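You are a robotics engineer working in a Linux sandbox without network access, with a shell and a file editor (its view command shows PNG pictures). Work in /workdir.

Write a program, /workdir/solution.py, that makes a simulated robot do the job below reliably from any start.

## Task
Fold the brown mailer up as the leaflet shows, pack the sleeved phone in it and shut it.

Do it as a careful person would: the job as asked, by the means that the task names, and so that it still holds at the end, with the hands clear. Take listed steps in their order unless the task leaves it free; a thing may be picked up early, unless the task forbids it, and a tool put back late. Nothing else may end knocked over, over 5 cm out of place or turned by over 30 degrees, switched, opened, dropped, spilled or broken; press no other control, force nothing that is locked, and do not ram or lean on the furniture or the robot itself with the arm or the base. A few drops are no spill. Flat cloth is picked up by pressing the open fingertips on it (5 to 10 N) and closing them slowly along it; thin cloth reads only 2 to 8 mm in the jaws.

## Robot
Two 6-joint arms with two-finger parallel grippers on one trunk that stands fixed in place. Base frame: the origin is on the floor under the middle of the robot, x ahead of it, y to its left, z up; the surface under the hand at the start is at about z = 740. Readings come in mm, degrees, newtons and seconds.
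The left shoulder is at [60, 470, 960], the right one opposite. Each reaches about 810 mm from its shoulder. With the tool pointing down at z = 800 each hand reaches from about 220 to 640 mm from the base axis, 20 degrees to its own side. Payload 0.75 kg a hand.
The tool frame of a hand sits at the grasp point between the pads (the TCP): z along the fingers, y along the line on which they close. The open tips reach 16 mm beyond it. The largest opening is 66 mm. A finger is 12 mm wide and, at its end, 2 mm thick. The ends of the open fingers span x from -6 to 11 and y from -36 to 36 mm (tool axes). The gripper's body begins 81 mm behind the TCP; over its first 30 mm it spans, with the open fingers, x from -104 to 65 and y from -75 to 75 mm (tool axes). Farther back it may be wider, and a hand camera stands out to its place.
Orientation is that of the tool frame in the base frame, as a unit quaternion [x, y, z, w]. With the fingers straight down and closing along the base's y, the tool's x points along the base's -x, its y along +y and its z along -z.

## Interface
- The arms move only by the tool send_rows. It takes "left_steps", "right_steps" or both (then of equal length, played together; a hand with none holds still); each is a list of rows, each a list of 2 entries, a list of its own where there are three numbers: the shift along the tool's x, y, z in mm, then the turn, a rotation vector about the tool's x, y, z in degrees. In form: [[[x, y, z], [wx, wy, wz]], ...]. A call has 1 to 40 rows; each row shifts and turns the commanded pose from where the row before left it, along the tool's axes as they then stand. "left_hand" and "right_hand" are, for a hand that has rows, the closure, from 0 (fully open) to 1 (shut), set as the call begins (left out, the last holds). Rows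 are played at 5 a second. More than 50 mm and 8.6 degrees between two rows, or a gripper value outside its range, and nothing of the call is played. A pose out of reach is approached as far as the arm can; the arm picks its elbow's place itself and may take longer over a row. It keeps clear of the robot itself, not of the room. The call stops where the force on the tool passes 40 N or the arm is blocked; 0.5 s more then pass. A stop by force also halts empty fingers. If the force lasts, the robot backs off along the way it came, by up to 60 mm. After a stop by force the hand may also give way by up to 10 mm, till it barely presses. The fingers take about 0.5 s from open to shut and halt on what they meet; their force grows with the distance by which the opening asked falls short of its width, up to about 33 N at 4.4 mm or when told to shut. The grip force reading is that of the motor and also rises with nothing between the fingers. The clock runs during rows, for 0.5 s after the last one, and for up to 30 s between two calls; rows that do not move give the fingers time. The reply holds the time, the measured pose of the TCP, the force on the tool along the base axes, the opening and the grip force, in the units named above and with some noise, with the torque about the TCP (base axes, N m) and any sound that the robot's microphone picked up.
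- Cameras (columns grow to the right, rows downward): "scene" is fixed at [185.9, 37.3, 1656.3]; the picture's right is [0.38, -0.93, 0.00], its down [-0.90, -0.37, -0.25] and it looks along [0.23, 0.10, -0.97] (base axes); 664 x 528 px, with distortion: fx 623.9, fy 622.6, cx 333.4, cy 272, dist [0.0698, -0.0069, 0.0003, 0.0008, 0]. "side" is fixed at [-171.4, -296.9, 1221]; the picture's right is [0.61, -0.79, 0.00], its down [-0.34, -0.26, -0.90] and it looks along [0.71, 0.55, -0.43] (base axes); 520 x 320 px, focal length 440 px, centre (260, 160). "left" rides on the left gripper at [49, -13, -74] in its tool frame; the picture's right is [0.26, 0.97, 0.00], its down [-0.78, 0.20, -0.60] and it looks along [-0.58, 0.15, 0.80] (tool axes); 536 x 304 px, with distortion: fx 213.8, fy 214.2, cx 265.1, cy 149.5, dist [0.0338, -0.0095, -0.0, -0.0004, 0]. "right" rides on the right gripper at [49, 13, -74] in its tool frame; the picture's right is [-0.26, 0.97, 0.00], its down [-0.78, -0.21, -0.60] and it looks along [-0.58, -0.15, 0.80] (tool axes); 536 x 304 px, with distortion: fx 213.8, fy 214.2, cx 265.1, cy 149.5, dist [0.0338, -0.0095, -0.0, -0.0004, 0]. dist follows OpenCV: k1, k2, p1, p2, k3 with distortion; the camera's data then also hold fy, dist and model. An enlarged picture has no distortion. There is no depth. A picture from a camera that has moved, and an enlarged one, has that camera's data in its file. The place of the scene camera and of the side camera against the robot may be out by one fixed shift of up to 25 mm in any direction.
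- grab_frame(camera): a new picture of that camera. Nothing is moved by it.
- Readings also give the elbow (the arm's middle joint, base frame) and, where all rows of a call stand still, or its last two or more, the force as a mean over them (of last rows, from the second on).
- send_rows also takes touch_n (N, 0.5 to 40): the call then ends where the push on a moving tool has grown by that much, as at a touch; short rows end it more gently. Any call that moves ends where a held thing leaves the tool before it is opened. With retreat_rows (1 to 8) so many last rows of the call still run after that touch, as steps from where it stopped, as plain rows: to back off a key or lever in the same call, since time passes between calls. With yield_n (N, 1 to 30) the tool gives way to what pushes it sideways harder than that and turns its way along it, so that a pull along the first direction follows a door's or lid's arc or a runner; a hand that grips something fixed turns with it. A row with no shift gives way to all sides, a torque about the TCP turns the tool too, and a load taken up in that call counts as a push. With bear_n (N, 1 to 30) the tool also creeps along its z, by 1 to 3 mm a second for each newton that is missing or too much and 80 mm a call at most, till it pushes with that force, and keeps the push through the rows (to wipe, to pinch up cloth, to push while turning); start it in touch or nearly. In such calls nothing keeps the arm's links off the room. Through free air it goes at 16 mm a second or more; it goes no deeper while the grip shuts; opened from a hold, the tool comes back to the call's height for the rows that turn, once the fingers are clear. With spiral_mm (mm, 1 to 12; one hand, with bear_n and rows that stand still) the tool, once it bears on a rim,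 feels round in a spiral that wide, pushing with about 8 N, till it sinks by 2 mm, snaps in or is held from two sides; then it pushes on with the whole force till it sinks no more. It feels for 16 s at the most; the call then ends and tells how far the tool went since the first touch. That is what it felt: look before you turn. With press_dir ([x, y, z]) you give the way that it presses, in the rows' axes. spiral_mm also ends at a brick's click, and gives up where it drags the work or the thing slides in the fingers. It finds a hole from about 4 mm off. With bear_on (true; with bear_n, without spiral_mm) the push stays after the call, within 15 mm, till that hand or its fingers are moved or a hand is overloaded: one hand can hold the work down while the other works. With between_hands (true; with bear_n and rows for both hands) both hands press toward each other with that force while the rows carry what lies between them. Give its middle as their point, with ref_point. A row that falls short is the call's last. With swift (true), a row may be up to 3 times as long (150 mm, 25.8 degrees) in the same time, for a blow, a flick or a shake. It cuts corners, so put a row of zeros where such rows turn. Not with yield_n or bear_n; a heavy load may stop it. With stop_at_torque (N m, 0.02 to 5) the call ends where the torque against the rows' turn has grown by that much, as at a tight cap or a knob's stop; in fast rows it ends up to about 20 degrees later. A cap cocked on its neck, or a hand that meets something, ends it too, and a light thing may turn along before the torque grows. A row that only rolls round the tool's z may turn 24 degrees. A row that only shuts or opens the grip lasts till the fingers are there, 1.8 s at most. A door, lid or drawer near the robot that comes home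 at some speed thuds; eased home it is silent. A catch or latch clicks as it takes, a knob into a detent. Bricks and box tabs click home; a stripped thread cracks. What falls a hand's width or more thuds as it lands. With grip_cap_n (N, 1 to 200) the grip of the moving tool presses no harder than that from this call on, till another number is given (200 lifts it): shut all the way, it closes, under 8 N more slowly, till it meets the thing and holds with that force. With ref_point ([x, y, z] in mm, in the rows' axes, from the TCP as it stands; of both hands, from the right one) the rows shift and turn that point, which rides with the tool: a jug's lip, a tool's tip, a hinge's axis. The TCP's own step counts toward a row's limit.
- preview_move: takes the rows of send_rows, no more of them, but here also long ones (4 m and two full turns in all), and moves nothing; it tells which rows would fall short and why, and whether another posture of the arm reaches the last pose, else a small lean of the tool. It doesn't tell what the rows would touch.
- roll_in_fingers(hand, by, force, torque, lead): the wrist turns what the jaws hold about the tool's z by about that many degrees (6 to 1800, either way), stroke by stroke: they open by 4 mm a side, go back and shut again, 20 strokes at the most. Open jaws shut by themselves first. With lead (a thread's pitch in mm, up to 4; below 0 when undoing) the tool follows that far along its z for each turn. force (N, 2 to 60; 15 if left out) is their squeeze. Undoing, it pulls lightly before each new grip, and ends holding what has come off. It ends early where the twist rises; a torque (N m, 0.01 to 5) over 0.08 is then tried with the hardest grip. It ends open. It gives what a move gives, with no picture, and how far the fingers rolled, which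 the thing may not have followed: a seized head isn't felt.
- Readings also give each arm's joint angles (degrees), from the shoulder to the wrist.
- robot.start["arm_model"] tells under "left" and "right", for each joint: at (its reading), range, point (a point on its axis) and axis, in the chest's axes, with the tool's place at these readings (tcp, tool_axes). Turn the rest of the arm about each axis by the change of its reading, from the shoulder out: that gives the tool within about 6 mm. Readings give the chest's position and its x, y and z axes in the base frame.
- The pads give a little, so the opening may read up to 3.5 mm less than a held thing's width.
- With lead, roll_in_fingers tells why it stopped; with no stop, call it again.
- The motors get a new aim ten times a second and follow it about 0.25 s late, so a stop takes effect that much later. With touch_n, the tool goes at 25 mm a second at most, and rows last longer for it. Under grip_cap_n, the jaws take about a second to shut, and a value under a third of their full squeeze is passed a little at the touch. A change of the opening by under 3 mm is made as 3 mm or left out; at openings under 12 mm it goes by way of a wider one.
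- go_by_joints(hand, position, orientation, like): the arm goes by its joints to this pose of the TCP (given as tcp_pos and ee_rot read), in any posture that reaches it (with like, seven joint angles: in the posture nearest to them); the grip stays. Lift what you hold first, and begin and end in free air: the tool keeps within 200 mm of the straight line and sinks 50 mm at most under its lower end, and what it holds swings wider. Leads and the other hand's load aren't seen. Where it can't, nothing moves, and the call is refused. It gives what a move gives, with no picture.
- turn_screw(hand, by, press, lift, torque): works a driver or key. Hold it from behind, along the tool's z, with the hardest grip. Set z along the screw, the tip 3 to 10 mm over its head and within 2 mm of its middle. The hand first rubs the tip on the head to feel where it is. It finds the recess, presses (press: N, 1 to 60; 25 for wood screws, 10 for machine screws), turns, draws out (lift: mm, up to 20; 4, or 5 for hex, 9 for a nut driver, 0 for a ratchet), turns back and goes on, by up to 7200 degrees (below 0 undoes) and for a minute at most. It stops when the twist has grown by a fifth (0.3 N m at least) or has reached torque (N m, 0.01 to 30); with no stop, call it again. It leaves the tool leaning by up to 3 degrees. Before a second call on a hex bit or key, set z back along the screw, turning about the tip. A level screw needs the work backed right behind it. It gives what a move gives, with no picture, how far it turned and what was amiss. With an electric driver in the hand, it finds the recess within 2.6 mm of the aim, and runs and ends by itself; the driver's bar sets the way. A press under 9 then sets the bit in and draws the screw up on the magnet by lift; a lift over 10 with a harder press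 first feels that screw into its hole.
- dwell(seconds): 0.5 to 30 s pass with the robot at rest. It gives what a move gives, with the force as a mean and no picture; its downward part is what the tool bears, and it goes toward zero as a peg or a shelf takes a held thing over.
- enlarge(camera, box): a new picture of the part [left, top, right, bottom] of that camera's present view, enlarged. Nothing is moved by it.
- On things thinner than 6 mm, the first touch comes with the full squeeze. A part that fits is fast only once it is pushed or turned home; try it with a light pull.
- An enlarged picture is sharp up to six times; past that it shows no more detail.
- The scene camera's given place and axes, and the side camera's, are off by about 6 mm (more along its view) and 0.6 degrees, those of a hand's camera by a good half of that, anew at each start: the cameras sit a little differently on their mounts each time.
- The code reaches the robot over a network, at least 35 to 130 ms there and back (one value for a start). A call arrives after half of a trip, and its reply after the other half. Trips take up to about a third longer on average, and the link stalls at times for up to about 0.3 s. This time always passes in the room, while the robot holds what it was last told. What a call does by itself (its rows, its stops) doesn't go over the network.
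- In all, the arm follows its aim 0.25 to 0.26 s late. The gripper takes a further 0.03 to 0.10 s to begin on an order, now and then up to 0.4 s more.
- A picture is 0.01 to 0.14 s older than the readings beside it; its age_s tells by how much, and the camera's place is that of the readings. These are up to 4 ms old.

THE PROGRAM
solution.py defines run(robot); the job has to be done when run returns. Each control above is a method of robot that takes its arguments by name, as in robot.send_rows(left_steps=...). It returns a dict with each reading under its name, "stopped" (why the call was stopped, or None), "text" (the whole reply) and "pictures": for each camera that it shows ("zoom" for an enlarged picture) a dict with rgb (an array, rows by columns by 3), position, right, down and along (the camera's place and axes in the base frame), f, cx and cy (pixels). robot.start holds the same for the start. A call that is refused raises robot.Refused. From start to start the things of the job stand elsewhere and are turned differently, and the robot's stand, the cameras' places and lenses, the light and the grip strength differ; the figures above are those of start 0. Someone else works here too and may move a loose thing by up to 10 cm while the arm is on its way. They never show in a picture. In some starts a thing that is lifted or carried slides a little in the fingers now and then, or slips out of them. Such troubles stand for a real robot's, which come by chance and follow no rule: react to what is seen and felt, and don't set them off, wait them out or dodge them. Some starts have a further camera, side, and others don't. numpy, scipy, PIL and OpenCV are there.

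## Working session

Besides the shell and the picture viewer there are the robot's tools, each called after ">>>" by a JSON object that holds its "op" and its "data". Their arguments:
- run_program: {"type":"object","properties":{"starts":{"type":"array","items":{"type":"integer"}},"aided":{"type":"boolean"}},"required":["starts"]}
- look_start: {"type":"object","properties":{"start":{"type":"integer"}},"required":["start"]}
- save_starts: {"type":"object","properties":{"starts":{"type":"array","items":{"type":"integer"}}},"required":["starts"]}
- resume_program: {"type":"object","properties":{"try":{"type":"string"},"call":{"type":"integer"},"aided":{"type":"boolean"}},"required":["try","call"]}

Start 0 reads:
time_s: 0.0
left_tcp_pos: [367.2, 268.5, 1015.0]
left_ee_rot: [0.0, 1.0, 0.003, -0.003]
left_ft_force: [0.5, 0.8, 0.1]
left_moment: [-0.03, -0.02, 0.03]
left_opening: 65.9
left_gripper_force: 0.1
left_joint angles: [33.3, 2.4, 0.0, 95.7, 0.0, 82.4, 33.2]
left_elbow: [120.1, 430.0, 1256.8]
right_tcp_pos: [287.4, -36.3, 1048.5]
right_ee_rot: [-0.002, 1.0, -0.006, -0.003]
right_ft_force: [-0.2, 0.0, 0.1]
right_moment: [-0.01, 0.0, 0.0]
right_opening: 65.9
right_gripper_force: 0.1
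right_joint angles: [62.3, 29.0, 0.0, 50.5, 0.0, 101.3, 62.1]
right_elbow: [152.0, -295.1, 1194.0]
chest position: [0.1, -0.1, 960.0]
chest axes: [[1.0, 0.0004, 0.0], [-0.0004, 1.0, 0.0], [0.0, 0.0, 1.0]]
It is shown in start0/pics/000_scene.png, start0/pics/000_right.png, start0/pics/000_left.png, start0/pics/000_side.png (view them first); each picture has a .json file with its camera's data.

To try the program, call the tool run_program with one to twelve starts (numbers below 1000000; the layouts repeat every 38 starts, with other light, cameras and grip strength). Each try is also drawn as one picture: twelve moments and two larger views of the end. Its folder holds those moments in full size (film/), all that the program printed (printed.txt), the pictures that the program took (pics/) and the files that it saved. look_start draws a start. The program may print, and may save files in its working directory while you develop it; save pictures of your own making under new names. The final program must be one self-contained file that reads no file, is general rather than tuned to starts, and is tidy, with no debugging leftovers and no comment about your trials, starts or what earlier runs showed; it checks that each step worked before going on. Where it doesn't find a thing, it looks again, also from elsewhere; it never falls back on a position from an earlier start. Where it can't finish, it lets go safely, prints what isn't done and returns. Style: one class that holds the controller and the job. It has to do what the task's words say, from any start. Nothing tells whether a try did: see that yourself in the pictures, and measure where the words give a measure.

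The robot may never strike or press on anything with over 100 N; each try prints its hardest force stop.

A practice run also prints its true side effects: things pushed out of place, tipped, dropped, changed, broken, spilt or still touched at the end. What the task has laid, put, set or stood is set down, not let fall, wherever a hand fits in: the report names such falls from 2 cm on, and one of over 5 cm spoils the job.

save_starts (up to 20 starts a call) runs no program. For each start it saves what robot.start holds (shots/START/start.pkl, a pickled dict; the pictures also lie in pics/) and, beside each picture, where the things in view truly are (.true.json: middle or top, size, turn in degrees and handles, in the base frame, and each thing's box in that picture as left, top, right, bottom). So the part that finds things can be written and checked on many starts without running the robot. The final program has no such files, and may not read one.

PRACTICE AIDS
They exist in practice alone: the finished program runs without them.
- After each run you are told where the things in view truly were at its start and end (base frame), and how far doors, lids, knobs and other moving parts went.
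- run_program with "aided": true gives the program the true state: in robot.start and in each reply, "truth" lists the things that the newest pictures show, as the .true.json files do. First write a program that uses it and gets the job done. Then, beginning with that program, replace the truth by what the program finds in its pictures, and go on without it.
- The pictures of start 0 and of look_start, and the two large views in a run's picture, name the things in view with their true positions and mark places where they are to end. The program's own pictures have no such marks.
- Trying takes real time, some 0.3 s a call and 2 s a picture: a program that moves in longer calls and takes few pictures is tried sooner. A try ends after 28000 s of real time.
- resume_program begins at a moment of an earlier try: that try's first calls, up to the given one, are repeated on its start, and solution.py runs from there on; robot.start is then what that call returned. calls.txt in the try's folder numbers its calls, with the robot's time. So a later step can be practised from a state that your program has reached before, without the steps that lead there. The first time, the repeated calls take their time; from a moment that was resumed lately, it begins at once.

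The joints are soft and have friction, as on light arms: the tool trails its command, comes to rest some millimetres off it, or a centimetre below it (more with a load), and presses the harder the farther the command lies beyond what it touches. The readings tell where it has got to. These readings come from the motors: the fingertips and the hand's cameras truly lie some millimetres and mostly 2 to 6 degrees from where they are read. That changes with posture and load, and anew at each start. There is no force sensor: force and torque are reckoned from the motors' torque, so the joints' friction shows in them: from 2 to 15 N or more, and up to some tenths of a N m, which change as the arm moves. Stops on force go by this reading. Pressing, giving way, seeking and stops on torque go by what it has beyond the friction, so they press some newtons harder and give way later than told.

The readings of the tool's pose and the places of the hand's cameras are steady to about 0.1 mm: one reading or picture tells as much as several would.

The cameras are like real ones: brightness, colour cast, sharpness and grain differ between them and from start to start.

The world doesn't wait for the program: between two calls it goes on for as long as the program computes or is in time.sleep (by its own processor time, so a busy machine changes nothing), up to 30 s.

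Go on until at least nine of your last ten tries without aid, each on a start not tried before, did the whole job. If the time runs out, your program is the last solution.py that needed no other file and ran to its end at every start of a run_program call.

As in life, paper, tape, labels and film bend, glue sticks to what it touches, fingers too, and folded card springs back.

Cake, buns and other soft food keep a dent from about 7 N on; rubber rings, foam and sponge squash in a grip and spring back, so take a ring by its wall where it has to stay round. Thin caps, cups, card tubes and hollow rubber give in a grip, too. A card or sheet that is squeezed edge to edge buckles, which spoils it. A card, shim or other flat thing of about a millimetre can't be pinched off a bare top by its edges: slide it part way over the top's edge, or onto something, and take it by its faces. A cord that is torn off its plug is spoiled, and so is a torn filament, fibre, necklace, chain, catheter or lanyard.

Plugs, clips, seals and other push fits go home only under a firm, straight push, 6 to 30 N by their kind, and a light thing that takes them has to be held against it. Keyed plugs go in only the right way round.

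```bash
cd /workdir; ls -laR . | head -50; cat start0/pics/*.json; nproc; free -g; python3 --version
```

```text
.:
total 16
drwxr-xr-x  4 agent agent 4096 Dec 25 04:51 .
drwxr-xr-x 22 root  root  4096 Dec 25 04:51 ..
drwxr-xr-x  2 agent agent 4096 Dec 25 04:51 pics
drwxr-xr-x  3 agent agent 4096 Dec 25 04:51 start0

./pics:
total 8
drwxr-xr-x 2 agent agent 4096 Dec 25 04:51 .
drwxr-xr-x 4 agent agent 4096 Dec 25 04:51 ..

./start0:
total 12
drwxr-xr-x 3 agent agent 4096 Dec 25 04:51 .
drwxr-xr-x 4 agent agent 4096 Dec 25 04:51 ..
drwxr-xr-x 2 agent agent 4096 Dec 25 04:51 pics

./start0/pics:
total 1288
drwxr-xr-x 2 agent agent   4096 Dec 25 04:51 .
drwxr-xr-x 3 agent agent   4096 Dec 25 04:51 ..
-rw-r--r-- 1 agent agent    272 Jan  1  1970 000_left.json
-rw-r--r-- 1 agent agent 222566 Jan  1  1970 000_left.png
-rw-r--r-- 1 agent agent    274 Jan  1  1970 000_right.json
-rw-r--r-- 1 agent agent 211220 Jan  1  1970 000_right.png
-rw-r--r-- 1 agent agent    271 Jan  1  1970 000_scene.json
-rw-r--r-- 1 agent agent 571612 Jan  1  1970 000_scene.png
-rw-r--r-- 1 agent agent    197 Jan  1  1970 000_side.json
-rw-r--r-- 1 agent agent 278782 Jan  1  1970 000_side.png
{"position": [318.5, 254.4, 1088.6], "right": [-0.2554, 0.9668, 0.0085], "down": [0.7802, 0.2009, 0.5923], "along": [0.571, 0.1579, -0.8056], "f": 213.8, "cx": 265.1, "cy": 149.5, "fy": 214.2, "dist": [0.0338, -0.0095, -0.0, -0.0004, 0], "model": "radial", "age_s": 0.055}{"position": [239.9, -22.2, 1122.9], "right": [0.2534, 0.9673, -0.0126], "down": [0.7808, -0.1968, 0.593], "along": [0.5711, -0.1601, -0.8052], "f": 213.8, "cx": 265.1, "cy": 149.5, "fy": 214.2, "dist": [0.0338, -0.0095, -0.0, -0.0004, 0], "model": "radial", "age_s": 0.029}{"position": [185.9, 37.3, 1656.3], "right": [0.3774, -0.926, 0.0], "down":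 [-0.8961, -0.3653, -0.252], "along": [0.2334, 0.0951, -0.9677], "f": 623.9, "cx": 333.4, "cy": 272.0, "fy": 622.6, "dist": [0.0698, -0.0069, 0.0003, 0.0008, 0], "model": "radial", "age_s": 0.046}{"position": [-171.4, -296.9, 1221.0], "right": [0.612, -0.7908, 0.0], "down": [-0.3392, -0.2625, -0.9034], "along": [0.7144, 0.5529, -0.4289], "f": 439.6, "cx": 260.0, "cy": 160.0, "age_s": 0.049}2
               total        used        free      shared  buff/cache   available
Mem:               3           0           3           0           0           3
Swap:              0           0           0
Python 3.13.15
```

View /workdir/start0/pics/000_scene.png

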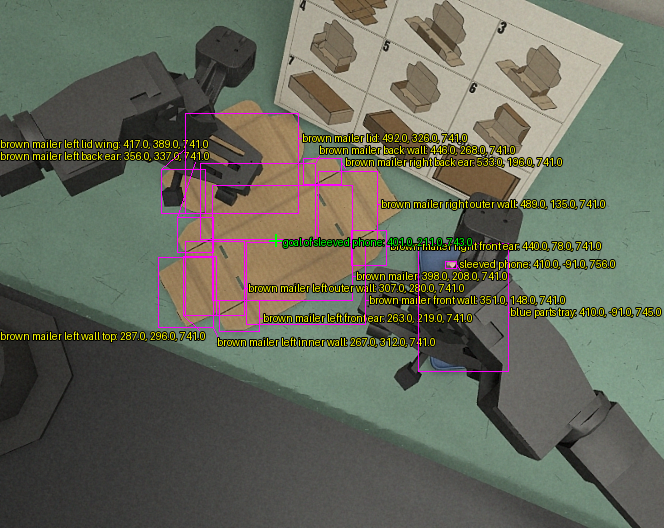

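View /workdir/start0/pics/000_right.png

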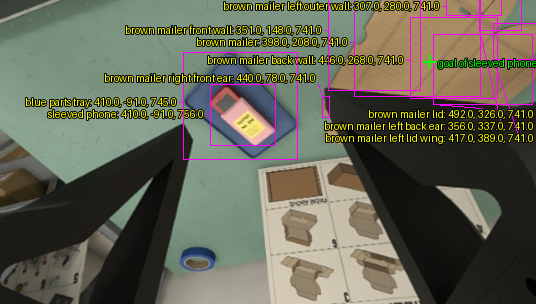

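View /workdir/start0/pics/000_left.png

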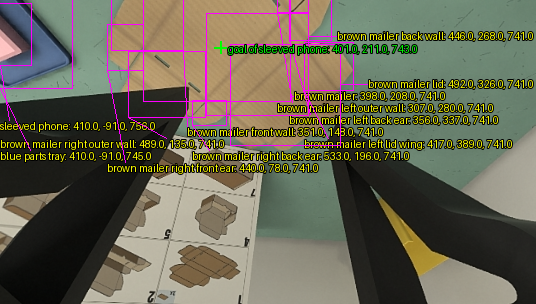

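View /workdir/start0/pics/000_side.png

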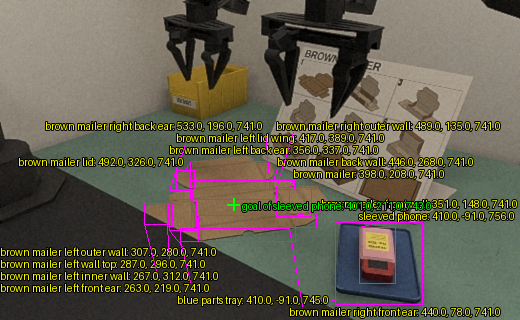

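>>> {"op": "save_starts", "data": {"starts": [0,1,2,3,4,5,6,7,8,9,10,11,12,13,14,15,16,17,18,19]}}

```text
shots/0: start.pkl, pics/000_scene.true.json, pics/000_right.true.json, pics/000_left.true.json, pics/000_side.true.json
shots/1: start.pkl, pics/000_scene.true.json, pics/000_right.true.json, pics/000_left.true.json, pics/000_side.true.json
shots/2: start.pkl, pics/000_scene.true.json, pics/000_right.true.json, pics/000_left.true.json, pics/000_side.true.json
shots/3: start.pkl, pics/000_scene.true.json, pics/000_right.true.json, pics/000_left.true.json, pics/000_side.true.json
shots/4: start.pkl, pics/000_scene.true.json, pics/000_right.true.json, pics/000_left.true.json, pics/000_side.true.json
shots/5: start.pkl, pics/000_scene.true.json, pics/000_right.true.json, pics/000_left.true.json, pics/000_side.true.json
shots/6: start.pkl, pics/000_scene.true.json, pics/000_right.true.json, pics/000_left.true.json, pics/000_side.true.json
shots/7: start.pkl, pics/000_scene.true.json, pics/000_right.true.json, pics/000_left.true.json, pics/000_side.true.json
shots/8: start.pkl, pics/000_scene.true.json, pics/000_right.true.json, pics/000_left.true.json, pics/000_side.true.json
shots/9: start.pkl, pics/000_scene.true.json, pics/000_right.true.json, pics/000_left.true.json, pics/000_side.true.json
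shots/10: start.pkl, pics/000_scene.true.json, pics/000_right.true.json, pics/000_left.true.json, pics/000_side.true.json
shots/11: start.pkl, pics/000_scene.true.json, pics/000_right.true.json, pics/000_left.true.json, pics/000_side.true.json
shots/12: start.pkl, pics/000_scene.true.json, pics/000_right.true.json, pics/000_left.true.json, pics/000_side.true.json
shots/13: start.pkl, pics/000_scene.true.json, pics/000_right.true.json, pics/000_left.true.json, pics/000_side.true.json
shots/14: start.pkl, pics/000_scene.true.json, pics/000_right.true.json, pics/000_left.true.json, pics/000_side.true.json
shots/15: start.pkl, pics/000_scene.true.json, pics/000_right.true.json, pics/000_left.true.json, pics/000_side.true.json
shots/16: start.pkl, pics/000_scene.true.json, pics/000_right.true.json, pics/000_left.true.json, pics/000_side.true.json
shots/17: start.pkl, pics/000_scene.true.json, pics/000_right.true.json, pics/000_left.true.json, pics/000_side.true.json
shots/18: start.pkl, pics/000_scene.true.json, pics/000_right.true.json, pics/000_left.true.json, pics/000_side.true.json
shots/19: start.pkl, pics/000_scene.true.json, pics/000_right.true.json, pics/000_left.true.json, pics/000_side.true.json
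```

>>> {"op": "save_starts", "data": {"starts": [20,21,22,23,24,25,26,27,28,29,30,31,32,33,34,35,36,37]}}

```text
shots/20: start.pkl, pics/000_scene.true.json, pics/000_right.true.json, pics/000_left.true.json, pics/000_side.true.json
shots/21: start.pkl, pics/000_scene.true.json, pics/000_right.true.json, pics/000_left.true.json, pics/000_side.true.json
shots/22: start.pkl, pics/000_scene.true.json, pics/000_right.true.json, pics/000_left.true.json, pics/000_side.true.json
shots/23: start.pkl, pics/000_scene.true.json, pics/000_right.true.json, pics/000_left.true.json, pics/000_side.true.json
shots/24: start.pkl, pics/000_scene.true.json, pics/000_right.true.json, pics/000_left.true.json, pics/000_side.true.json
shots/25: start.pkl, pics/000_scene.true.json, pics/000_right.true.json, pics/000_left.true.json, pics/000_side.true.json
shots/26: start.pkl, pics/000_scene.true.json, pics/000_right.true.json, pics/000_left.true.json, pics/000_side.true.json
shots/27: start.pkl, pics/000_scene.true.json, pics/000_right.true.json, pics/000_left.true.json, pics/000_side.true.json
shots/28: start.pkl, pics/000_scene.true.json, pics/000_right.true.json, pics/000_left.true.json, pics/000_side.true.json
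shots/29: start.pkl, pics/000_scene.true.json, pics/000_right.true.json, pics/000_left.true.json, pics/000_side.true.json
shots/30: start.pkl, pics/000_scene.true.json, pics/000_right.true.json, pics/000_left.true.json, pics/000_side.true.json
shots/31: start.pkl, pics/000_scene.true.json, pics/000_right.true.json, pics/000_left.true.json, pics/000_side.true.json
shots/32: start.pkl, pics/000_scene.true.json, pics/000_right.true.json, pics/000_left.true.json, pics/000_side.true.json
shots/33: start.pkl, pics/000_scene.true.json, pics/000_right.true.json, pics/000_left.true.json, pics/000_side.true.json
shots/34: start.pkl, pics/000_scene.true.json, pics/000_right.true.json, pics/000_left.true.json, pics/000_side.true.json
shots/35: start.pkl, pics/000_scene.true.json, pics/000_right.true.json, pics/000_left.true.json, pics/000_side.true.json
shots/36: start.pkl, pics/000_scene.true.json, pics/000_right.true.json, pics/000_left.true.json, pics/000_side.true.json
shots/37: start.pkl, pics/000_scene.true.json, pics/000_right.true.json, pics/000_left.true.json, pics/000_side.true.json
```

```bash
cd /workdir; ls shots/0 shots/0/pics; python3 -c "
import json,pickle
d=json.load(open('shots/0/pics/000_scene.true.json'))
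print(type(d))
for x in (d if isinstance(d,list) else d.items()): print(x)
s=pickle.load(open('shots/0/start.pkl','rb'))
for k,v in s.items():
    if k!='pictures': print(k,v)
for k,v in s['pictures'].items(): print(k,{a:(b if a!='rgb' else b.shape) for a,b in v.items()})
"; pip list 2>/dev/null
```

```text
shots/0:
pics
start.pkl

shots/0/pics:
000_left.json
000_left.png
000_left.true.json
000_right.json
000_right.png
000_right.true.json
000_scene.json
000_scene.png
000_scene.true.json
000_side.json
000_side.png
000_side.true.json
<class 'dict'>
('time_s', 0.0)
('things', [{'name': 'brown mailer', 'centre': [398.0, 208.0, 741.0], 'size': [186.0, 108.0, 3.0], 'yaw': -38.0, 'tilt': 0, 'foot_top_z': [740.0, 743.0], 'box': [212, 185, 352, 300]}, {'name': 'sleeved phone', 'centre': [410.0, -91.0, 756.0], 'size': [56.0, 126.0, 24.0], 'yaw': 116.0, 'tilt': 0, 'foot_top_z': [744.0, 768.0], 'box': [445, 261, 456, 268]}, {'name': 'brown mailer inside', 'top': [401.0, 211.0, 743.0], 'size': [142.0, 81.0], 'yaw': -38.0}, {'name': 'brown mailer left outer wall', 'centre': [307.0, 280.0, 741.0], 'moves': 'turns', 'axis': [0.62, 0.78, 0.0], 'pivot': [325.0, 266.0, 741.0], 'now': 0.0, 'shut_open': [90.0, 0.0], 'box': [185, 241, 244, 315]}, {'name': 'brown mailer left back ear', 'centre': [356.0, 337.0, 741.0], 'handles': [[339.0, 346.0, 741.0]], 'moves': 'turns', 'axis': [0.62, 0.78, 0.0], 'pivot': [376.0, 324.0, 741.0], 'now': 0.0, 'shut_open': [90.0, 0.0], 'box': [177, 217, 213, 252]}, {'name': 'brown mailer back wall', 'centre': [446.0, 268.0, 741.0], 'moves': 'turns', 'axis': [0.78, -0.62, 0.0], 'pivot': [432.0, 250.0, 741.0], 'now': -0.0, 'shut_open': [90.0, 0.0], 'box': [200, 163, 315, 239]}, {'name': 'brown mailer left wall top', 'centre': [287.0, 296.0, 741.0], 'moves': 'turns',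 'axis': [0.62, 0.78, 0.0], 'pivot': [290.0, 294.0, 741.0], 'now': 0.0, 'shut_open': [90.0, 0.0], 'box': [183, 256, 216, 315]}, {'name': 'brown mailer left inner wall', 'centre': [267.0, 312.0, 741.0], 'handles': [[256.0, 321.0, 741.0]], 'moves': 'turns', 'axis': [0.62, 0.78, 0.0], 'pivot': [284.0, 298.0, 741.0], 'now': 0.0, 'shut_open': [90.0, 0.0], 'box': [158, 257, 213, 327]}, {'name': 'brown mailer left front ear', 'centre': [263.0, 219.0, 741.0], 'handles': [[250.0, 234.0, 741.0]], 'moves': 'turns', 'axis': [0.62, 0.78, 0.0], 'pivot': [280.0, 203.0, 741.0], 'now': -0.0, 'shut_open': [90.0, 0.0], 'box': [219, 300, 259, 331]}, {'name': 'brown mailer front wall', 'centre': [351.0, 148.0, 741.0], 'moves': 'turns', 'axis': [-0.78, 0.62, 0.0], 'pivot': [364.0, 165.0, 741.0], 'now': 0.0, 'shut_open': [90.0, 0.0], 'box': [246, 242, 365, 324]}, {'name': 'brown mailer left lid wing', 'centre': [417.0, 389.0, 741.0], 'handles': [[415.0, 406.0, 741.0]], 'moves': 'turns', 'axis': [0.62, 0.78, 0.0], 'pivot': [427.0, 376.0, 741.0], 'now': 0.0, 'shut_open': [90.0, 0.0], 'box': [161, 169, 205, 213]}, {'name': 'brown mailer lid', 'centre': [492.0, 326.0, 741.0], 'moves': 'turns', 'axis': [0.78, -0.62, 0.0], 'pivot': [460.0, 285.0, 741.0], 'now': -0.0, 'shut_open': [90.0, 0.0], 'box': [185, 113, 298, 213]}, {'name': 'brown mailer right outer wall', 'centre': [489.0, 135.0, 741.0], 'moves': 'turns', 'axis': [-0.62, -0.78, 0.0], 'pivot': [471.0, 150.0, 741.0], 'now': 0.0, 'shut_open': [90.0, 0.0], 'box': [318, 171, 377, 242]}, {'name': 'brown mailer right back ear', 'centre': [533.0, 196.0, 741.0], 'handles': [[546.0, 181.0, 741.0]], 'moves': 'turns', 'axis': [-0.62, -0.78, 0.0], 'pivot': [516.0, 212.0, 741.0], 'now': 0.0, 'shut_open': [90.0, 0.0], 'box': [303, 158, 341, 184]}, {'name':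 'blue parts tray', 'centre': [410.0, -91.0, 745.0], 'size': [130.0, 190.0, 11.0], 'yaw': 116.0, 'tilt': 0, 'foot_top_z': [740.0, 751.0], 'box': [418, 243, 508, 371]}, {'name': 'brown mailer right front ear', 'centre': [440.0, 78.0, 741.0], 'handles': [[457.0, 70.0, 741.0]], 'moves': 'turns', 'axis': [-0.62, -0.78, 0.0], 'pivot': [420.0, 91.0, 741.0], 'now': -0.0, 'shut_open': [90.0, 0.0], 'box': [351, 230, 386, 265]}])
stopped None
text time_s: 0.0
left_tcp_pos: [367.2, 268.5, 1015.0]
left_ee_rot: [0.0, 1.0, 0.003, -0.003]
left_ft_force: [0.5, 0.8, 0.1]
left_moment: [-0.03, -0.02, 0.03]
left_opening: 65.9
left_gripper_force: 0.1
left_joint angles: [33.3, 2.4, 0.0, 95.7, 0.0, 82.4, 33.2]
left_elbow: [120.1, 430.0, 1256.8]
right_tcp_pos: [287.4, -36.3, 1048.5]
right_ee_rot: [-0.002, 1.0, -0.006, -0.003]
right_ft_force: [-0.2, 0.0, 0.1]
right_moment: [-0.01, 0.0, 0.0]
right_opening: 65.9
right_gripper_force: 0.1
right_joint angles: [62.3, 29.0, 0.0, 50.5, 0.0, 101.3, 62.1]
right_elbow: [152.0, -295.1, 1194.0]
chest position: [0.1, -0.1, 960.0]
chest axes: [[1.0, 0.0004, 0.0], [-0.0004, 1.0, 0.0], [0.0, 0.0, 1.0]]
time_s 0.0
left_tcp_pos [367.2, 268.5, 1015.0]
left_ee_rot [0.0, 1.0, 0.003, -0.003]
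left_ft_force [0.5, 0.8, 0.1]
left_moment [-0.03, -0.02, 0.03]
left_opening 65.9
left_gripper_force 0.1
left_joint angles [33.3, 2.4, 0.0, 95.7, 0.0, 82.4, 33.2]
left_elbow [120.1, 430.0, 1256.8]
right_tcp_pos [287.4, -36.3, 1048.5]
right_ee_rot [-0.002, 1.0, -0.006, -0.003]
right_ft_force [-0.2, 0.0, 0.1]
right_moment [-0.01, 0.0, 0.0]
right_opening 65.9
right_gripper_force 0.1
right_joint angles [62.3, 29.0, 0.0, 50.5, 0.0, 101.3, 62.1]
right_elbow [152.0, -295.1, 1194.0]
chest position [0.1, -0.1, 960.0]
chest axes [[1.0, 0.0004, 0.0], [-0.0004, 1.0, 0.0], [0.0, 0.0, 1.0]]
arm_model {'left': {'at': [33.3, 2.41, 0.0, 95.7, -0.05, 82.41, 33.2], 'range': [[-175.0, 175.0], [-104.0, 70.0], [0.0, 0.0], [2.0, 178.0], [-175.0, 175.0], [-105.0, 126.0], [-175.0, 175.0]], 'point': [[60.0, 470.0, -48.0], [60.0, 470.0, 0.0], [60.0, 470.0, 0.0], [120.3, 430.4, 297.2], [285.8, 321.7, 269.0], [368.5, 267.3, 254.9], [367.8, 267.9, 150.2]], 'axis': [[0.0, 0.0, -1.0], [0.549, 0.8358, 0.0], [0.0, 0.0, 0.0], [0.549, 0.8358, 0.0], [-0.8274, 0.5435, 0.1411], [0.5491, 0.8357, 0.0008], [0.0071, -0.0056, 1.0]], 'slides': [False, False, False, False, False, False, False], 'tcp': [367.2, 268.5, 55.2], 'tool_axes': [[-1.0, 0.001, 0.0063], [0.001, 1.0, 0.0056], [-0.0063, 0.0056, -1.0]]}, 'right': {'at': [62.32, 28.99, 0.0, 50.5, 0.04, 101.35, 62.13], 'range': [[-175.0, 175.0], [-104.0, 70.0], [0.0, 0.0], [2.0, 178.0], [-175.0, 175.0], [-105.0, 126.0], [-175.0, 175.0]], 'point': [[60.0, -470.0, -48.1], [60.0, -470.0, 0.0], [60.0, -470.0, 0.0], [151.7, -295.1, 233.6], [243.1, -121.0, 270.1], [288.7, -33.9, 288.3], [288.0, -35.2, 183.6]], 'axis': [[0.0, 0.0, 1.0], [-0.8856, 0.4645, 0.0], [0.0, 0.0, 0.0], [-0.8856, 0.4645, 0.0], [0.4567, 0.8707, 0.1825], [-0.8856, 0.4644, 0.0007], [-0.0074, -0.0126, -0.9999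]], 'slides': [False, False, False, False, False, False, False], 'tcp': [287.4, -36.4, 88.6], 'tool_axes': [[-1.0, -0.0026, 0.0066], [-0.0027, 0.9999, -0.0126], [-0.0066, -0.0126, -0.9999]]}}
scene {'position': array([ 185.9,   37.3, 1656.3]), 'right': array([ 0.3774, -0.926 ,  0.    ]), 'down': array([-0.8961, -0.3653, -0.252 ]), 'along': array([ 0.2334,  0.0951, -0.9677]), 'f': 623.9, 'cx': 333.4, 'cy': 272.0, 'fy': 622.6, 'dist': array([ 0.0698, -0.0069,  0.0003,  0.0008,  0.    ]), 'model': 'radial', 'age_s': 0.046, 'rgb': (528, 664, 3)}
right {'position': array([ 239.9,  -22.2, 1122.9]), 'right': array([ 0.2534,  0.9673, -0.0126]), 'down': array([ 0.7808, -0.1968,  0.593 ]), 'along': array([ 0.5711, -0.1601, -0.8052]), 'f': 213.8, 'cx': 265.1, 'cy': 149.5, 'fy': 214.2, 'dist': array([ 0.0338, -0.0095, -0.    , -0.0004,  0.    ]), 'model': 'radial', 'age_s': 0.029, 'rgb': (304, 536, 3)}
left {'position': array([ 318.5,  254.4, 1088.6]), 'right': array([-0.2554,  0.9668,  0.0085]), 'down': array([0.7802, 0.2009, 0.5923]), 'along': array([ 0.571 ,  0.1579, -0.8056]), 'f': 213.8, 'cx': 265.1, 'cy': 149.5, 'fy': 214.2, 'dist': array([ 0.0338, -0.0095, -0.    , -0.0004,  0.    ]), 'model': 'radial', 'age_s': 0.055, 'rgb': (304, 536, 3)}
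side {'position': array([-171.4, -296.9, 1221. ]), 'right': array([ 0.612 , -0.7908,  0.    ]), 'down': array([-0.3392, -0.2625, -0.9034]), 'along': array([ 0.7144,  0.5529, -0.4289]), 'f': 439.6, 'cx': 260.0, 'cy': 160.0, 'age_s': 0.049, 'rgb': (320, 520, 3)}
```

View /workdir/shots/0/pics/000_scene.png

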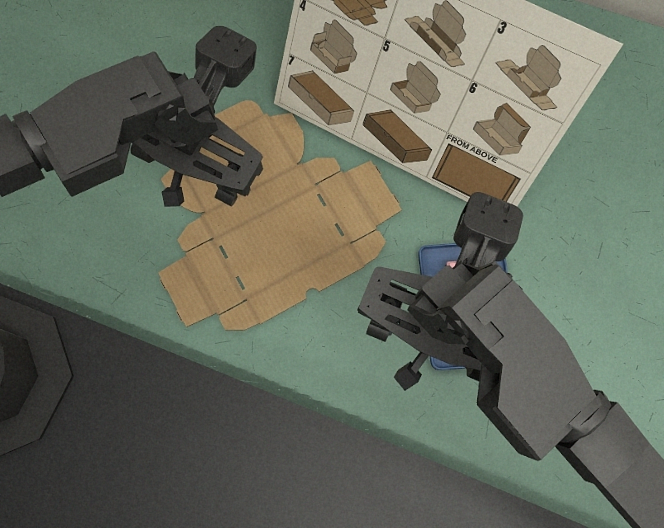

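```bash
cd /workdir; cat > montage.py <<'E'
import cv2,numpy as np,json,pickle
for part,rng in enumerate([range(0,12),range(12,24),range(24,38)]):
    ims=[]
    for s in rng:
        im=cv2.imread(f'shots/{s}/pics/000_scene.png')
        im=cv2.resize(im,(480,380)); cv2.putText(im,str(s),(5,25),0,0.8,(0,0,255),2); ims.append(im)
    while len(ims)%4: ims.append(np.zeros_like(ims[0]))
    cv2.imwrite(f'm{part}.png',np.vstack([np.hstack(ims[i:i+4]) for i in range(0,len(ims),4)]))
for s in range(38):
    T={}
    for c in ['scene','side','left','right']:
        try:
            for t in json.load(open(f'shots/{s}/pics/000_{c}.true.json'))['things']: T[t['name']]=t
        except Exception as e: pass
    st=pickle.load(open(f'shots/{s}/start.pkl','rb'))
    m=T.get('brown mailer');p=T.get('sleeved phone',{})
    print(s,m['centre'],m['size'],m['yaw'],'|',p.get('centre'),p.get('size'),p.get('yaw'),'|',T.get('brown mailer inside',{}).get('size'),[k for k in T if not k.startswith('brown') and k!='sleeved phone'],st['pictures']['scene']['position'],st['pictures']['scene']['rgb'].shape,st['chest position'])
E
python3 montage.py
cat > solution.py <<'E'
import numpy as np, cv2
def run(robot):
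    print([a for a in dir(robot) if not a.startswith('__')])
    r=robot.enlarge(camera='side',box=[260,20,480,200])
    print(r['text'])
    print({k:(v if k!='rgb' else v.shape) for k,v in r['pictures']['zoom'].items()})
    r=robot.enlarge(camera='scene',box=[270,0,630,220])
    r=robot.enlarge(camera='scene',box=[150,90,410,340])
    r=robot.enlarge(camera='right',box=[180,50,310,170])
    print(robot.start.get('truth'))
E
```

```text
0 [398.0, 208.0, 741.0] [186.0, 108.0, 3.0] -38.0 | [410.0, -91.0, 756.0] [56.0, 126.0, 24.0] 116.0 | [142.0, 81.0] ['blue parts tray'] [ 185.9   37.3 1656.3] (528, 664, 3) [0.1, -0.1, 960.0]
1 [375.0, 265.0, 741.0] [186.0, 108.0, 3.0] 7.0 | [420.0, 38.0, 756.0] [56.0, 126.0, 24.0] -155.0 | [142.0, 81.0] ['blue parts tray'] [ 203.   223.7 1686.2] (528, 664, 3) [-0.1, 0.2, 960.0]
2 [366.0, 69.0, 741.0] [186.0, 108.0, 3.0] -28.0 | [344.0, -152.0, 756.0] [56.0, 126.0, 24.0] -124.0 | [142.0, 81.0] ['blue parts tray'] [ -25.9  240.7 1987.8] (528, 664, 3) [0.0, -0.0, 960.0]
3 [461.0, 198.0, 741.0] [186.0, 108.0, 3.0] -8.0 | [462.0, -77.0, 756.0] [56.0, 126.0, 24.0] 25.0 | [142.0, 81.0] ['blue parts tray'] [ 301.6  418.8 1620.9] (528, 664, 3) [-0.1, -0.1, 960.0]
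4 [408.0, 108.0, 741.0] [186.0, 108.0, 3.0] 33.0 | [437.0, -149.0, 756.0] [56.0, 126.0, 24.0] -139.0 | [142.0, 81.0] ['blue parts tray'] [ 175.1  244.  1669.5] (528, 664, 3) [-0.1, 0.0, 959.9]
5 [273.0, 240.0, 741.0] [186.0, 108.0, 3.0] -84.0 | [383.0, -57.0, 756.0] [56.0, 126.0, 24.0] -80.0 | [142.0, 81.0] ['blue parts tray'] [ 116.   143.1 1672.9] (528, 664, 3) [0.0, 0.1, 960.0]
6 [427.0, 267.0, 741.0] [186.0, 108.0, 3.0] -113.0 | [364.0, -76.0, 756.0] [56.0, 126.0, 24.0] -37.0 | [142.0, 81.0] ['blue parts tray'] [ 177.5   58.6 1729.8] (528, 664, 3) [0.1, -0.1, 960.0]
7 [423.0, 119.0, 741.0] [186.0, 108.0, 3.0] -81.0 | [518.0, -166.0, 756.0] [56.0, 126.0, 24.0] -71.0 | [142.0, 81.0] [] [ 513.8  -25.  1689.4] (528, 664, 3) [0.0, -0.1, 960.0]
8 [362.0, 251.0, 741.0] [186.0, 108.0, 3.0] -60.0 | [363.0, -79.0, 756.0] [56.0, 126.0, 24.0] -118.0 | [142.0, 81.0] ['blue parts tray'] [ 210.4  -72.  1637.4] (528, 664, 3) [-0.1, 0.1, 960.0]
9 [490.0, 187.0, 741.0] [186.0, 108.0, 3.0] -11.0 | [485.0, -127.0, 756.0] [56.0, 126.0, 24.0] 99.0 | [142.0, 81.0] ['blue parts tray'] [ 341.3  -71.1 1701.4] (528, 664, 3) [0.0, -0.0, 960.0]
10 [381.0, 214.0, 741.0] [186.0, 108.0, 3.0] 151.0 | [416.0, -163.0, 756.0] [56.0, 126.0, 24.0] -21.0 | [142.0, 81.0] ['blue parts tray'] [ 172.9  255.9 1701.7] (528, 664, 3) [0.0, 0.1, 960.1]
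11 [364.0, 196.0, 741.0] [186.0, 108.0, 3.0] 172.0 | [343.0, -150.0, 756.0] [56.0, 126.0, 24.0] -74.0 | [142.0, 81.0] ['blue parts tray'] [  77.6  -29.6 1649.9] (528, 664, 3) [-0.1, -0.0, 960.1]
12 [338.0, 155.0, 741.0] [186.0, 108.0, 3.0] -116.0 | [385.0, -94.0, 756.0] [56.0, 126.0, 24.0] -112.0 | [142.0, 81.0] ['blue parts tray'] [ 209.3  140.1 1730.6] (528, 664, 3) [0.0, -0.1, 960.1]
13 [407.0, 204.0, 741.0] [186.0, 108.0, 3.0] 3.0 | [377.0, -68.0, 756.0] [56.0, 126.0, 24.0] 115.0 | [142.0, 81.0] ['blue parts tray'] [ 240.8   79.1 1691.2] (528, 664, 3) [0.1, -0.1, 960.1]
14 [387.0, 201.0, 741.0] [186.0, 108.0, 3.0] 13.0 | [362.0, -58.0, 756.0] [56.0, 126.0, 24.0] 106.0 | [142.0, 81.0] ['blue parts tray'] [  -3.2   16.9 1962.6] (528, 664, 3) [-0.0, -0.0, 960.3]
15 [343.0, 193.0, 741.0] [186.0, 108.0, 3.0] 180.0 | [375.0, -148.0, 756.0] [56.0, 126.0, 24.0] -93.0 | [142.0, 81.0] ['blue parts tray'] [ 211.8   94.4 1681.3] (528, 664, 3) [0.1, -0.1, 960.0]
16 [486.0, 93.0, 741.0] [186.0, 108.0, 3.0] 40.0 | [432.0, -189.0, 756.0] [56.0, 126.0, 24.0] -63.0 | [142.0, 81.0] ['blue parts tray'] [ 137.9  -46.3 1647.7] (528, 664, 3) [-0.2, 0.1, 960.0]
17 [391.0, 66.0, 741.0] [186.0, 108.0, 3.0] -2.0 | [347.0, -262.0, 756.0] [56.0, 126.0, 24.0] -109.0 | [142.0, 81.0] [] [ 111.4  -18.5 1662.5] (528, 664, 3) [-0.1, -0.1, 959.9]
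18 [442.0, 180.0, 741.0] [186.0, 108.0, 3.0] 156.0 | [446.0, -162.0, 756.0] [56.0, 126.0, 24.0] -102.0 | [142.0, 81.0] ['blue parts tray'] [ 488.3   41.6 1683. ] (528, 664, 3) [-0.2, 0.1, 960.0]
19 [296.0, 212.0, 741.0] [186.0, 108.0, 3.0] -69.0 | [333.0, -117.0, 756.0] [56.0, 126.0, 24.0] -58.0 | [142.0, 81.0] ['blue parts tray'] [ 102.6  261.2 1659.3] (528, 664, 3) [0.0, 0.2, 959.9]
20 [401.0, 108.0, 741.0] [186.0, 108.0, 3.0] -128.0 | [417.0, -228.0, 756.0] [56.0, 126.0, 24.0] -43.0 | [142.0, 81.0] ['blue parts tray'] [ 108.6   -3.4 1700.1] (528, 664, 3) [0.0, -0.1, 960.2]
21 [402.0, 65.0, 741.0] [186.0, 108.0, 3.0] -109.0 | [474.0, -210.0, 756.0] [56.0, 126.0, 24.0] 62.0 | [142.0, 81.0] [] [ 313.1 -214.6 1644.2] (528, 664, 3) [-0.0, -0.2, 960.1]
22 [396.0, 115.0, 741.0] [186.0, 108.0, 3.0] 8.0 | [322.0, -104.0, 756.0] [56.0, 126.0, 24.0] 81.0 | [142.0, 81.0] ['blue parts tray'] [ 138.8  -77.2 1677.5] (528, 664, 3) [-0.1, 0.1, 959.9]
23 [498.0, 254.0, 741.0] [186.0, 108.0, 3.0] 36.0 | [413.0, -52.0, 756.0] [56.0, 126.0, 24.0] -148.0 | [142.0, 81.0] ['blue parts tray'] [ 185.6  128.3 1675.2] (528, 664, 3) [0.0, 0.0, 960.1]
24 [408.0, 93.0, 741.0] [186.0, 108.0, 3.0] -67.0 | [487.0, -209.0, 756.0] [56.0, 126.0, 24.0] 61.0 | [142.0, 81.0] ['blue parts tray'] [ 440.2  310.  1712.5] (528, 664, 3) [0.0, -0.0, 960.1]
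25 [374.0, 25.0, 741.0] [186.0, 108.0, 3.0] -91.0 | [375.0, -280.0, 756.0] [56.0, 126.0, 24.0] -137.0 | [142.0, 81.0] ['blue parts tray'] [ 312.  -306.6 1686. ] (528, 664, 3) [-0.1, -0.0, 959.9]
26 [388.0, 97.0, 741.0] [186.0, 108.0, 3.0] 25.0 | [386.0, -246.0, 756.0] [56.0, 126.0, 24.0] -109.0 | [142.0, 81.0] [] [  96.4  -80.8 1679.4] (528, 664, 3) [0.0, 0.1, 960.0]
27 [321.0, 95.0, 741.0] [186.0, 108.0, 3.0] -106.0 | [340.0, -228.0, 756.0] [56.0, 126.0, 24.0] -127.0 | [142.0, 81.0] ['blue parts tray'] [  51.2 -311.  1977.6] (528, 664, 3) [0.1, 0.1, 959.9]
28 [325.0, 264.0, 741.0] [186.0, 108.0, 3.0] -98.0 | [348.0, -41.0, 756.0] [56.0, 126.0, 24.0] -91.0 | [142.0, 81.0] ['blue parts tray'] [  26.2  252.8 1636.4] (528, 664, 3) [0.1, -0.0, 960.0]
29 [450.0, 69.0, 741.0] [186.0, 108.0, 3.0] 2.0 | [374.0, -171.0, 756.0] [56.0, 126.0, 24.0] -50.0 | [142.0, 81.0] ['blue parts tray'] [  82.   -37.6 2030.7] (528, 664, 3) [-0.1, 0.1, 959.9]
30 [432.0, 129.0, 741.0] [186.0, 108.0, 3.0] -49.0 | [473.0, -127.0, 756.0] [56.0, 126.0, 24.0] -89.0 | [142.0, 81.0] ['blue parts tray'] [ 261.8 -138.3 1616. ] (528, 664, 3) [0.0, 0.2, 959.9]
31 [351.0, 90.0, 741.0] [186.0, 108.0, 3.0] 14.0 | [411.0, -227.0, 756.0] [56.0, 126.0, 24.0] -100.0 | [142.0, 81.0] ['blue parts tray'] [ 175.   149.2 1689.1] (528, 664, 3) [0.0, 0.0, 959.9]
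32 [352.0, 42.0, 741.0] [186.0, 108.0, 3.0] -25.0 | [390.0, -207.0, 756.0] [56.0, 126.0, 24.0] 97.0 | [142.0, 81.0] ['blue parts tray'] [ 221.1   30.  2031. ] (528, 664, 3) [0.0, 0.0, 960.1]
33 [281.0, 197.0, 741.0] [186.0, 108.0, 3.0] -108.0 | [332.0, -110.0, 756.0] [56.0, 126.0, 24.0] 85.0 | [142.0, 81.0] ['blue parts tray'] [ -94.9  203.1 1947.4] (528, 664, 3) [0.0, -0.0, 959.9]
34 [385.0, 18.0, 741.0] [186.0, 108.0, 3.0] 48.0 | [400.0, -260.0, 756.0] [56.0, 126.0, 24.0] -108.0 | [142.0, 81.0] [] [ 160.6  -62.6 1710.6] (528, 664, 3) [0.1, 0.2, 960.1]
35 [371.0, 166.0, 741.0] [186.0, 108.0, 3.0] -74.0 | [424.0, -121.0, 756.0] [56.0, 126.0, 24.0] 87.0 | [142.0, 81.0] [] [ 239.   -32.4 1640.1] (528, 664, 3) [0.1, 0.1, 960.1]
36 [328.0, 244.0, 741.0] [186.0, 108.0, 3.0] 37.0 | [376.0, -67.0, 756.0] [56.0, 126.0, 24.0] -67.0 | [142.0, 81.0] ['blue parts tray'] [ 175.1  108.8 1733.2] (528, 664, 3) [-0.0, -0.1, 959.9]
37 [362.0, 266.0, 741.0] [186.0, 108.0, 3.0] -83.0 | [325.0, -47.0, 756.0] [56.0, 126.0, 24.0] -78.0 | [142.0, 81.0] ['blue parts tray'] [ -19.2  128.7 1980. ] (528, 664, 3) [-0.0, -0.1, 959.9]
```

>>> {"op": "run_program", "data": {"starts": [0], "aided": true}}

```text
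start 0: the program ran to its end; ended at 1 s after 4 calls; force stops 0; side effects: none; picture: runs/003_start0/film.png
truly, at the start (base frame, mm): brown mailer middle [398.0, 208.0, 741.0], turned -38.0 degrees; sleeved phone middle [410.0, -91.0, 756.0], turned 116.0 degrees; brown mailer inside top [401.0, 211.0, 743.0], turned -38.0 degrees; brown mailer left outer wall middle [307.0, 280.0, 741.0], turned to 0.0 degrees (shut 90.0, open 0.0); brown mailer left back ear middle [356.0, 337.0, 741.0], turned to 0.0 degrees (shut 90.0, open 0.0); brown mailer back wall middle [446.0, 268.0, 741.0], turned to -0.0 degrees (shut 90.0, open 0.0); brown mailer left wall top middle [287.0, 296.0, 741.0], turned to 0.0 degrees (shut 90.0, open 0.0); brown mailer left inner wall middle [267.0, 312.0, 741.0], turned to 0.0 degrees (shut 90.0, open 0.0); brown mailer left front ear middle [263.0, 219.0, 741.0], turned to -0.0 degrees (shut 90.0, open 0.0); brown mailer front wall middle [351.0, 148.0, 741.0], turned to 0.0 degrees (shut 90.0, open 0.0); brown mailer left lid wing middle [417.0, 389.0, 741.0], turned to 0.0 degrees (shut 90.0, open 0.0); brown mailer lid middle [492.0, 326.0, 741.0], turned to -0.0 degrees (shut 90.0, open 0.0); brown mailer right outer wall middle [489.0, 135.0, 741.0], turned to 0.0 degrees (shut 90.0, open 0.0); brown mailer right back ear middle [533.0, 196.0, 741.0], turned to 0.0 degrees (shut 90.0, open 0.0); blue parts tray middle [410.0, -91.0, 745.0], turned 116.0 degrees; brown mailer right front ear middle [440.0, 78.0, 741.0], turned to -0.0 degrees (shut 90.0, open 0.0)
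truly, at the end (base frame, mm): brown mailer middle [398.0, 208.0, 741.0], turned -38.0 degrees; sleeved phone middle [410.0, -91.0, 756.0], turned 116.0 degrees; brown mailer inside top [401.0, 211.0, 743.0], turned -38.0 degrees; brown mailer left outer wall middle [307.0, 280.0, 741.0], turned to 0.0 degrees (shut 90.0, open 0.0); brown mailer left back ear middle [356.0, 337.0, 741.0], turned to 0.0 degrees (shut 90.0, open 0.0); brown mailer back wall middle [446.0, 268.0, 741.0], turned to -0.0 degrees (shut 90.0, open 0.0); brown mailer left wall top middle [287.0, 296.0, 741.0], turned to 0.0 degrees (shut 90.0, open 0.0); brown mailer left inner wall middle [267.0, 312.0, 741.0], turned to 0.0 degrees (shut 90.0, open 0.0); brown mailer left front ear middle [263.0, 219.0, 741.0], turned to -0.0 degrees (shut 90.0, open 0.0); brown mailer front wall middle [351.0, 148.0, 741.0], turned to 0.0 degrees (shut 90.0, open 0.0); brown mailer left lid wing middle [417.0, 389.0, 741.0], turned to 0.0 degrees (shut 90.0, open 0.0); brown mailer lid middle [492.0, 326.0, 741.0], turned to -0.0 degrees (shut 90.0, open 0.0); brown mailer right outer wall middle [489.0, 135.0, 741.0], turned to 0.0 degrees (shut 90.0, open 0.0); brown mailer right back ear middle [533.0, 196.0, 741.0], turned to 0.0 degrees (shut 90.0, open 0.0); blue parts tray middle [410.0, -91.0, 745.0], turned 116.0 degrees; brown mailer right front ear middle [440.0, 78.0, 741.0], turned to -0.0 degrees (shut 90.0, open 0.0)
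truly, parts that move: brown mailer left outer wall turns from 90 (shut) to 0 (open) degrees: 0 at the start, 0 to 0 on the way, 0 at the end; brown mailer left back ear turns from 90 (shut) to 0 (open) degrees: 0 at the start, 0 to 0 on the way, 0 at the end; brown mailer back wall turns from 90 (shut) to 0 (open) degrees: -0 at the start, -0 to -0 on the way, -0 at the end; brown mailer left wall top turns from 90 (shut) to 0 (open) degrees: 0 at the start, 0 to 0 on the way, 0 at the end; brown mailer left inner wall turns from 90 (shut) to 0 (open) degrees: 0 at the start, 0 to 0 on the way, 0 at the end; brown mailer left front ear turns from 90 (shut) to 0 (open) degrees: -0 at the start, -0 to -0 on the way, -0 at the end; brown mailer front wall turns from 90 (shut) to 0 (open) degrees: 0 at the start, 0 to 0 on the way, 0 at the end; brown mailer left lid wing turns from 90 (shut) to 0 (open) degrees: 0 at the start, 0 to 0 on the way, 0 at the end
ot': [325.0, 266.0, 741.0], 'now': 0.0, 'shut_open': [90.0, 0.0]}, {'name': 'brown mailer left back ear', 'centre': [356.0, 337.0, 741.0], 'handles': [[339.0, 346.0, 741.0]], 'moves': 'turns', 'axis': [0.62, 0.78, 0.0], 'pivot': [376.0, 324.0, 741.0], 'now': 0.0, 'shut_open': [90.0, 0.0]}, {'name': 'brown mailer back wall', 'centre': [446.0, 268.0, 741.0], 'moves': 'turns', 'axis': [0.78, -0.62, 0.0], 'pivot': [432.0, 250.0, 741.0], 'now': -0.0, 'shut_open': [90.0, 0.0]}, {'name': 'brown mailer left wall top', 'centre': [287.0, 296.0, 741.0], 'moves': 'turns', 'axis': [0.62, 0.78, 0.0], 'pivot': [290.0, 294.0, 741.0], 'now': 0.0, 'shut_open': [90.0, 0.0]}, {'name': 'brown mailer left inner wall', 'centre': [267.0, 312.0, 741.0], 'handles': [[256.0, 321.0, 741.0]], 'moves': 'turns', 'axis': [0.62, 0.78, 0.0], 'pivot':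 [284.0, 298.0, 741.0], 'now': 0.0, 'shut_open': [90.0, 0.0]}, {'name': 'brown mailer left front ear', 'centre': [263.0, 219.0, 741.0], 'handles': [[250.0, 234.0, 741.0]], 'moves': 'turns', 'axis': [0.62, 0.78, 0.0], 'pivot': [280.0, 203.0, 741.0], 'now': -0.0, 'shut_open': [90.0, 0.0]}, {'name': 'brown mailer front wall', 'centre': [351.0, 148.0, 741.0], 'moves': 'turns', 'axis': [-0.78, 0.62, 0.0], 'pivot': [364.0, 165.0, 741.0], 'now': 0.0, 'shut_open': [90.0, 0.0]}, {'name': 'brown mailer left lid wing', 'centre': [417.0, 389.0, 741.0], 'handles': [[415.0, 406.0, 741.0]], 'moves': 'turns', 'axis': [0.62, 0.78, 0.0], 'pivot': [427.0, 376.0, 741.0], 'now': 0.0, 'shut_open': [90.0, 0.0]}, {'name': 'brown mailer lid', 'centre': [492.0, 326.0, 741.0], 'moves': 'turns', 'axis': [0.78, -0.62, 0.0], 'pivot': [460.0, 285.0, 741.0], 'now': -0.0, 'shut_open': [90.0, 0.0]}, {'name': 'brown mailer right outer wall', 'centre': [489.0, 135.0, 741.0], 'moves': 'turns', 'axis': [-0.62, -0.78, 0.0], 'pivot': [471.0, 150.0, 741.0], 'now': 0.0, 'shut_open': [90.0, 0.0]}, {'name': 'brown mailer right back ear', 'centre': [533.0, 196.0, 741.0], 'handles': [[546.0, 181.0, 741.0]], 'moves': 'turns', 'axis': [-0.62, -0.78, 0.0], 'pivot': [516.0, 212.0, 741.0], 'now': 0.0, 'shut_open': [90.0, 0.0]}, {'name': 'blue parts tray', 'centre': [410.0, -91.0, 745.0], 'size': [130.0, 190.0, 11.0], 'yaw': 116.0, 'tilt': 0, 'foot_top_z': [740.0, 751.0]}, {'name': 'brown mailer right front ear', 'centre': [440.0, 78.0, 741.0], 'handles': [[457.0, 70.0, 741.0]], 'moves': 'turns', 'axis': [-0.62, -0.78, 0.0], 'pivot': [420.0, 91.0, 741.0], 'now': -0.0, 'shut_open': [90.0, 0.0]}]
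```

```bash
cd /workdir; ls -R runs/003_start0; cat runs/003_start0/calls.txt; head -c 2500 runs/003_start0/printed.txt
```

```text
runs/003_start0:
calls.txt
film
film.png
pics
printed.txt
solution.py

runs/003_start0/film:
00_0s.png
01_0s.png
02_0s.png
03_0s.png
04_0s.png
05_0s.png
06_1s.png
07_1s.png
08_1s.png
09_1s.png
10_1s.png
11_1s.png

runs/003_start0/pics:
000_left.json
000_left.png
000_right.json
000_right.png
000_scene.json
000_scene.png
000_side.json
000_side.png
001_zoom.json
001_zoom.png
002_zoom.json
002_zoom.png
003_zoom.json
003_zoom.png
004_zoom.json
004_zoom.png
1 0.1 s enlarge
2 0.3 s enlarge
3 0.4 s enlarge
4 0.5 s enlarge
['Refused', '_answer', '_n', 'start']
1.78 times; it has an f, cx and cy of its own
{'position': array([-171.4, -296.9, 1221. ]), 'right': array([ 0.612 , -0.7908,  0.    ]), 'down': array([-0.3392, -0.2625, -0.9034]), 'along': array([ 0.7144,  0.5529, -0.4289]), 'f': 781.5, 'cx': 64.4, 'cy': 248.9, 'age_s': 0.035, 'rgb': (320, 520, 3)}
[{'name': 'brown mailer', 'centre': [398.0, 208.0, 741.0], 'size': [186.0, 108.0, 3.0], 'yaw': -38.0, 'tilt': 0, 'foot_top_z': [740.0, 743.0]}, {'name': 'sleeved phone', 'centre': [410.0, -91.0, 756.0], 'size': [56.0, 126.0, 24.0], 'yaw': 116.0, 'tilt': 0, 'foot_top_z': [744.0, 768.0]}, {'name': 'brown mailer inside', 'top': [401.0, 211.0, 743.0], 'size': [142.0, 81.0], 'yaw': -38.0}, {'name': 'brown mailer left outer wall', 'centre': [307.0, 280.0, 741.0], 'moves': 'turns', 'axis': [0.62, 0.78, 0.0], 'pivot': [325.0, 266.0, 741.0], 'now': 0.0, 'shut_open': [90.0, 0.0]}, {'name': 'brown mailer left back ear', 'centre': [356.0, 337.0, 741.0], 'handles': [[339.0, 346.0, 741.0]], 'moves': 'turns', 'axis': [0.62, 0.78, 0.0], 'pivot': [376.0, 324.0, 741.0], 'now': 0.0, 'shut_open': [90.0, 0.0]}, {'name':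 'brown mailer back wall', 'centre': [446.0, 268.0, 741.0], 'moves': 'turns', 'axis': [0.78, -0.62, 0.0], 'pivot': [432.0, 250.0, 741.0], 'now': -0.0, 'shut_open': [90.0, 0.0]}, {'name': 'brown mailer left wall top', 'centre': [287.0, 296.0, 741.0], 'moves': 'turns', 'axis': [0.62, 0.78, 0.0], 'pivot': [290.0, 294.0, 741.0], 'now': 0.0, 'shut_open': [90.0, 0.0]}, {'name': 'brown mailer left inner wall', 'centre': [267.0, 312.0, 741.0], 'handles': [[256.0, 321.0, 741.0]], 'moves': 'turns', 'axis': [0.62, 0.78, 0.0], 'pivot': [284.0, 298.0, 741.0], 'now': 0.0, 'shut_open': [90.0, 0.0]}, {'name': 'brown mailer left front ear', 'centre': [263.0, 219.0, 741.0], 'handles': [[250.0, 234.0, 741.0]], 'moves': 'turns', 'axis': [0.62, 0.78, 0.0], 'pivot': [280.0, 203.0, 741.0], 'now': -0.0, 'shut_open': [90.0, 0.0]}, {'name': 'brown mailer front wall', 'centre': [351.0, 148.0, 741.0], 'moves': 'turns', 'axis': [-0.78, 0.62, 0.0], 'pivot': [364.0, 165.0, 741.0], 'now': 0.0, 'shut_open': [90.0, 0.0]}, {'name': 'brown mailer left lid wing', 'centre': [417.0, 389.0, 741.0], 'handles': [[415.0, 406.0, 741.0]], 'moves': 'turns', 'axis': [0.62, 0.78, 0.0], 'pivot': [427.0, 376.0, 741.0], 'now': 0.0, 'shut_open': [90.0, 0.0]}, {'name': 'brown mailer lid', 'centre': [492.0, 326.0, 741.0], 'moves': 'turns', 'axis': [0.78, -0.62, 0.0], 'pivot': [460.0
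```

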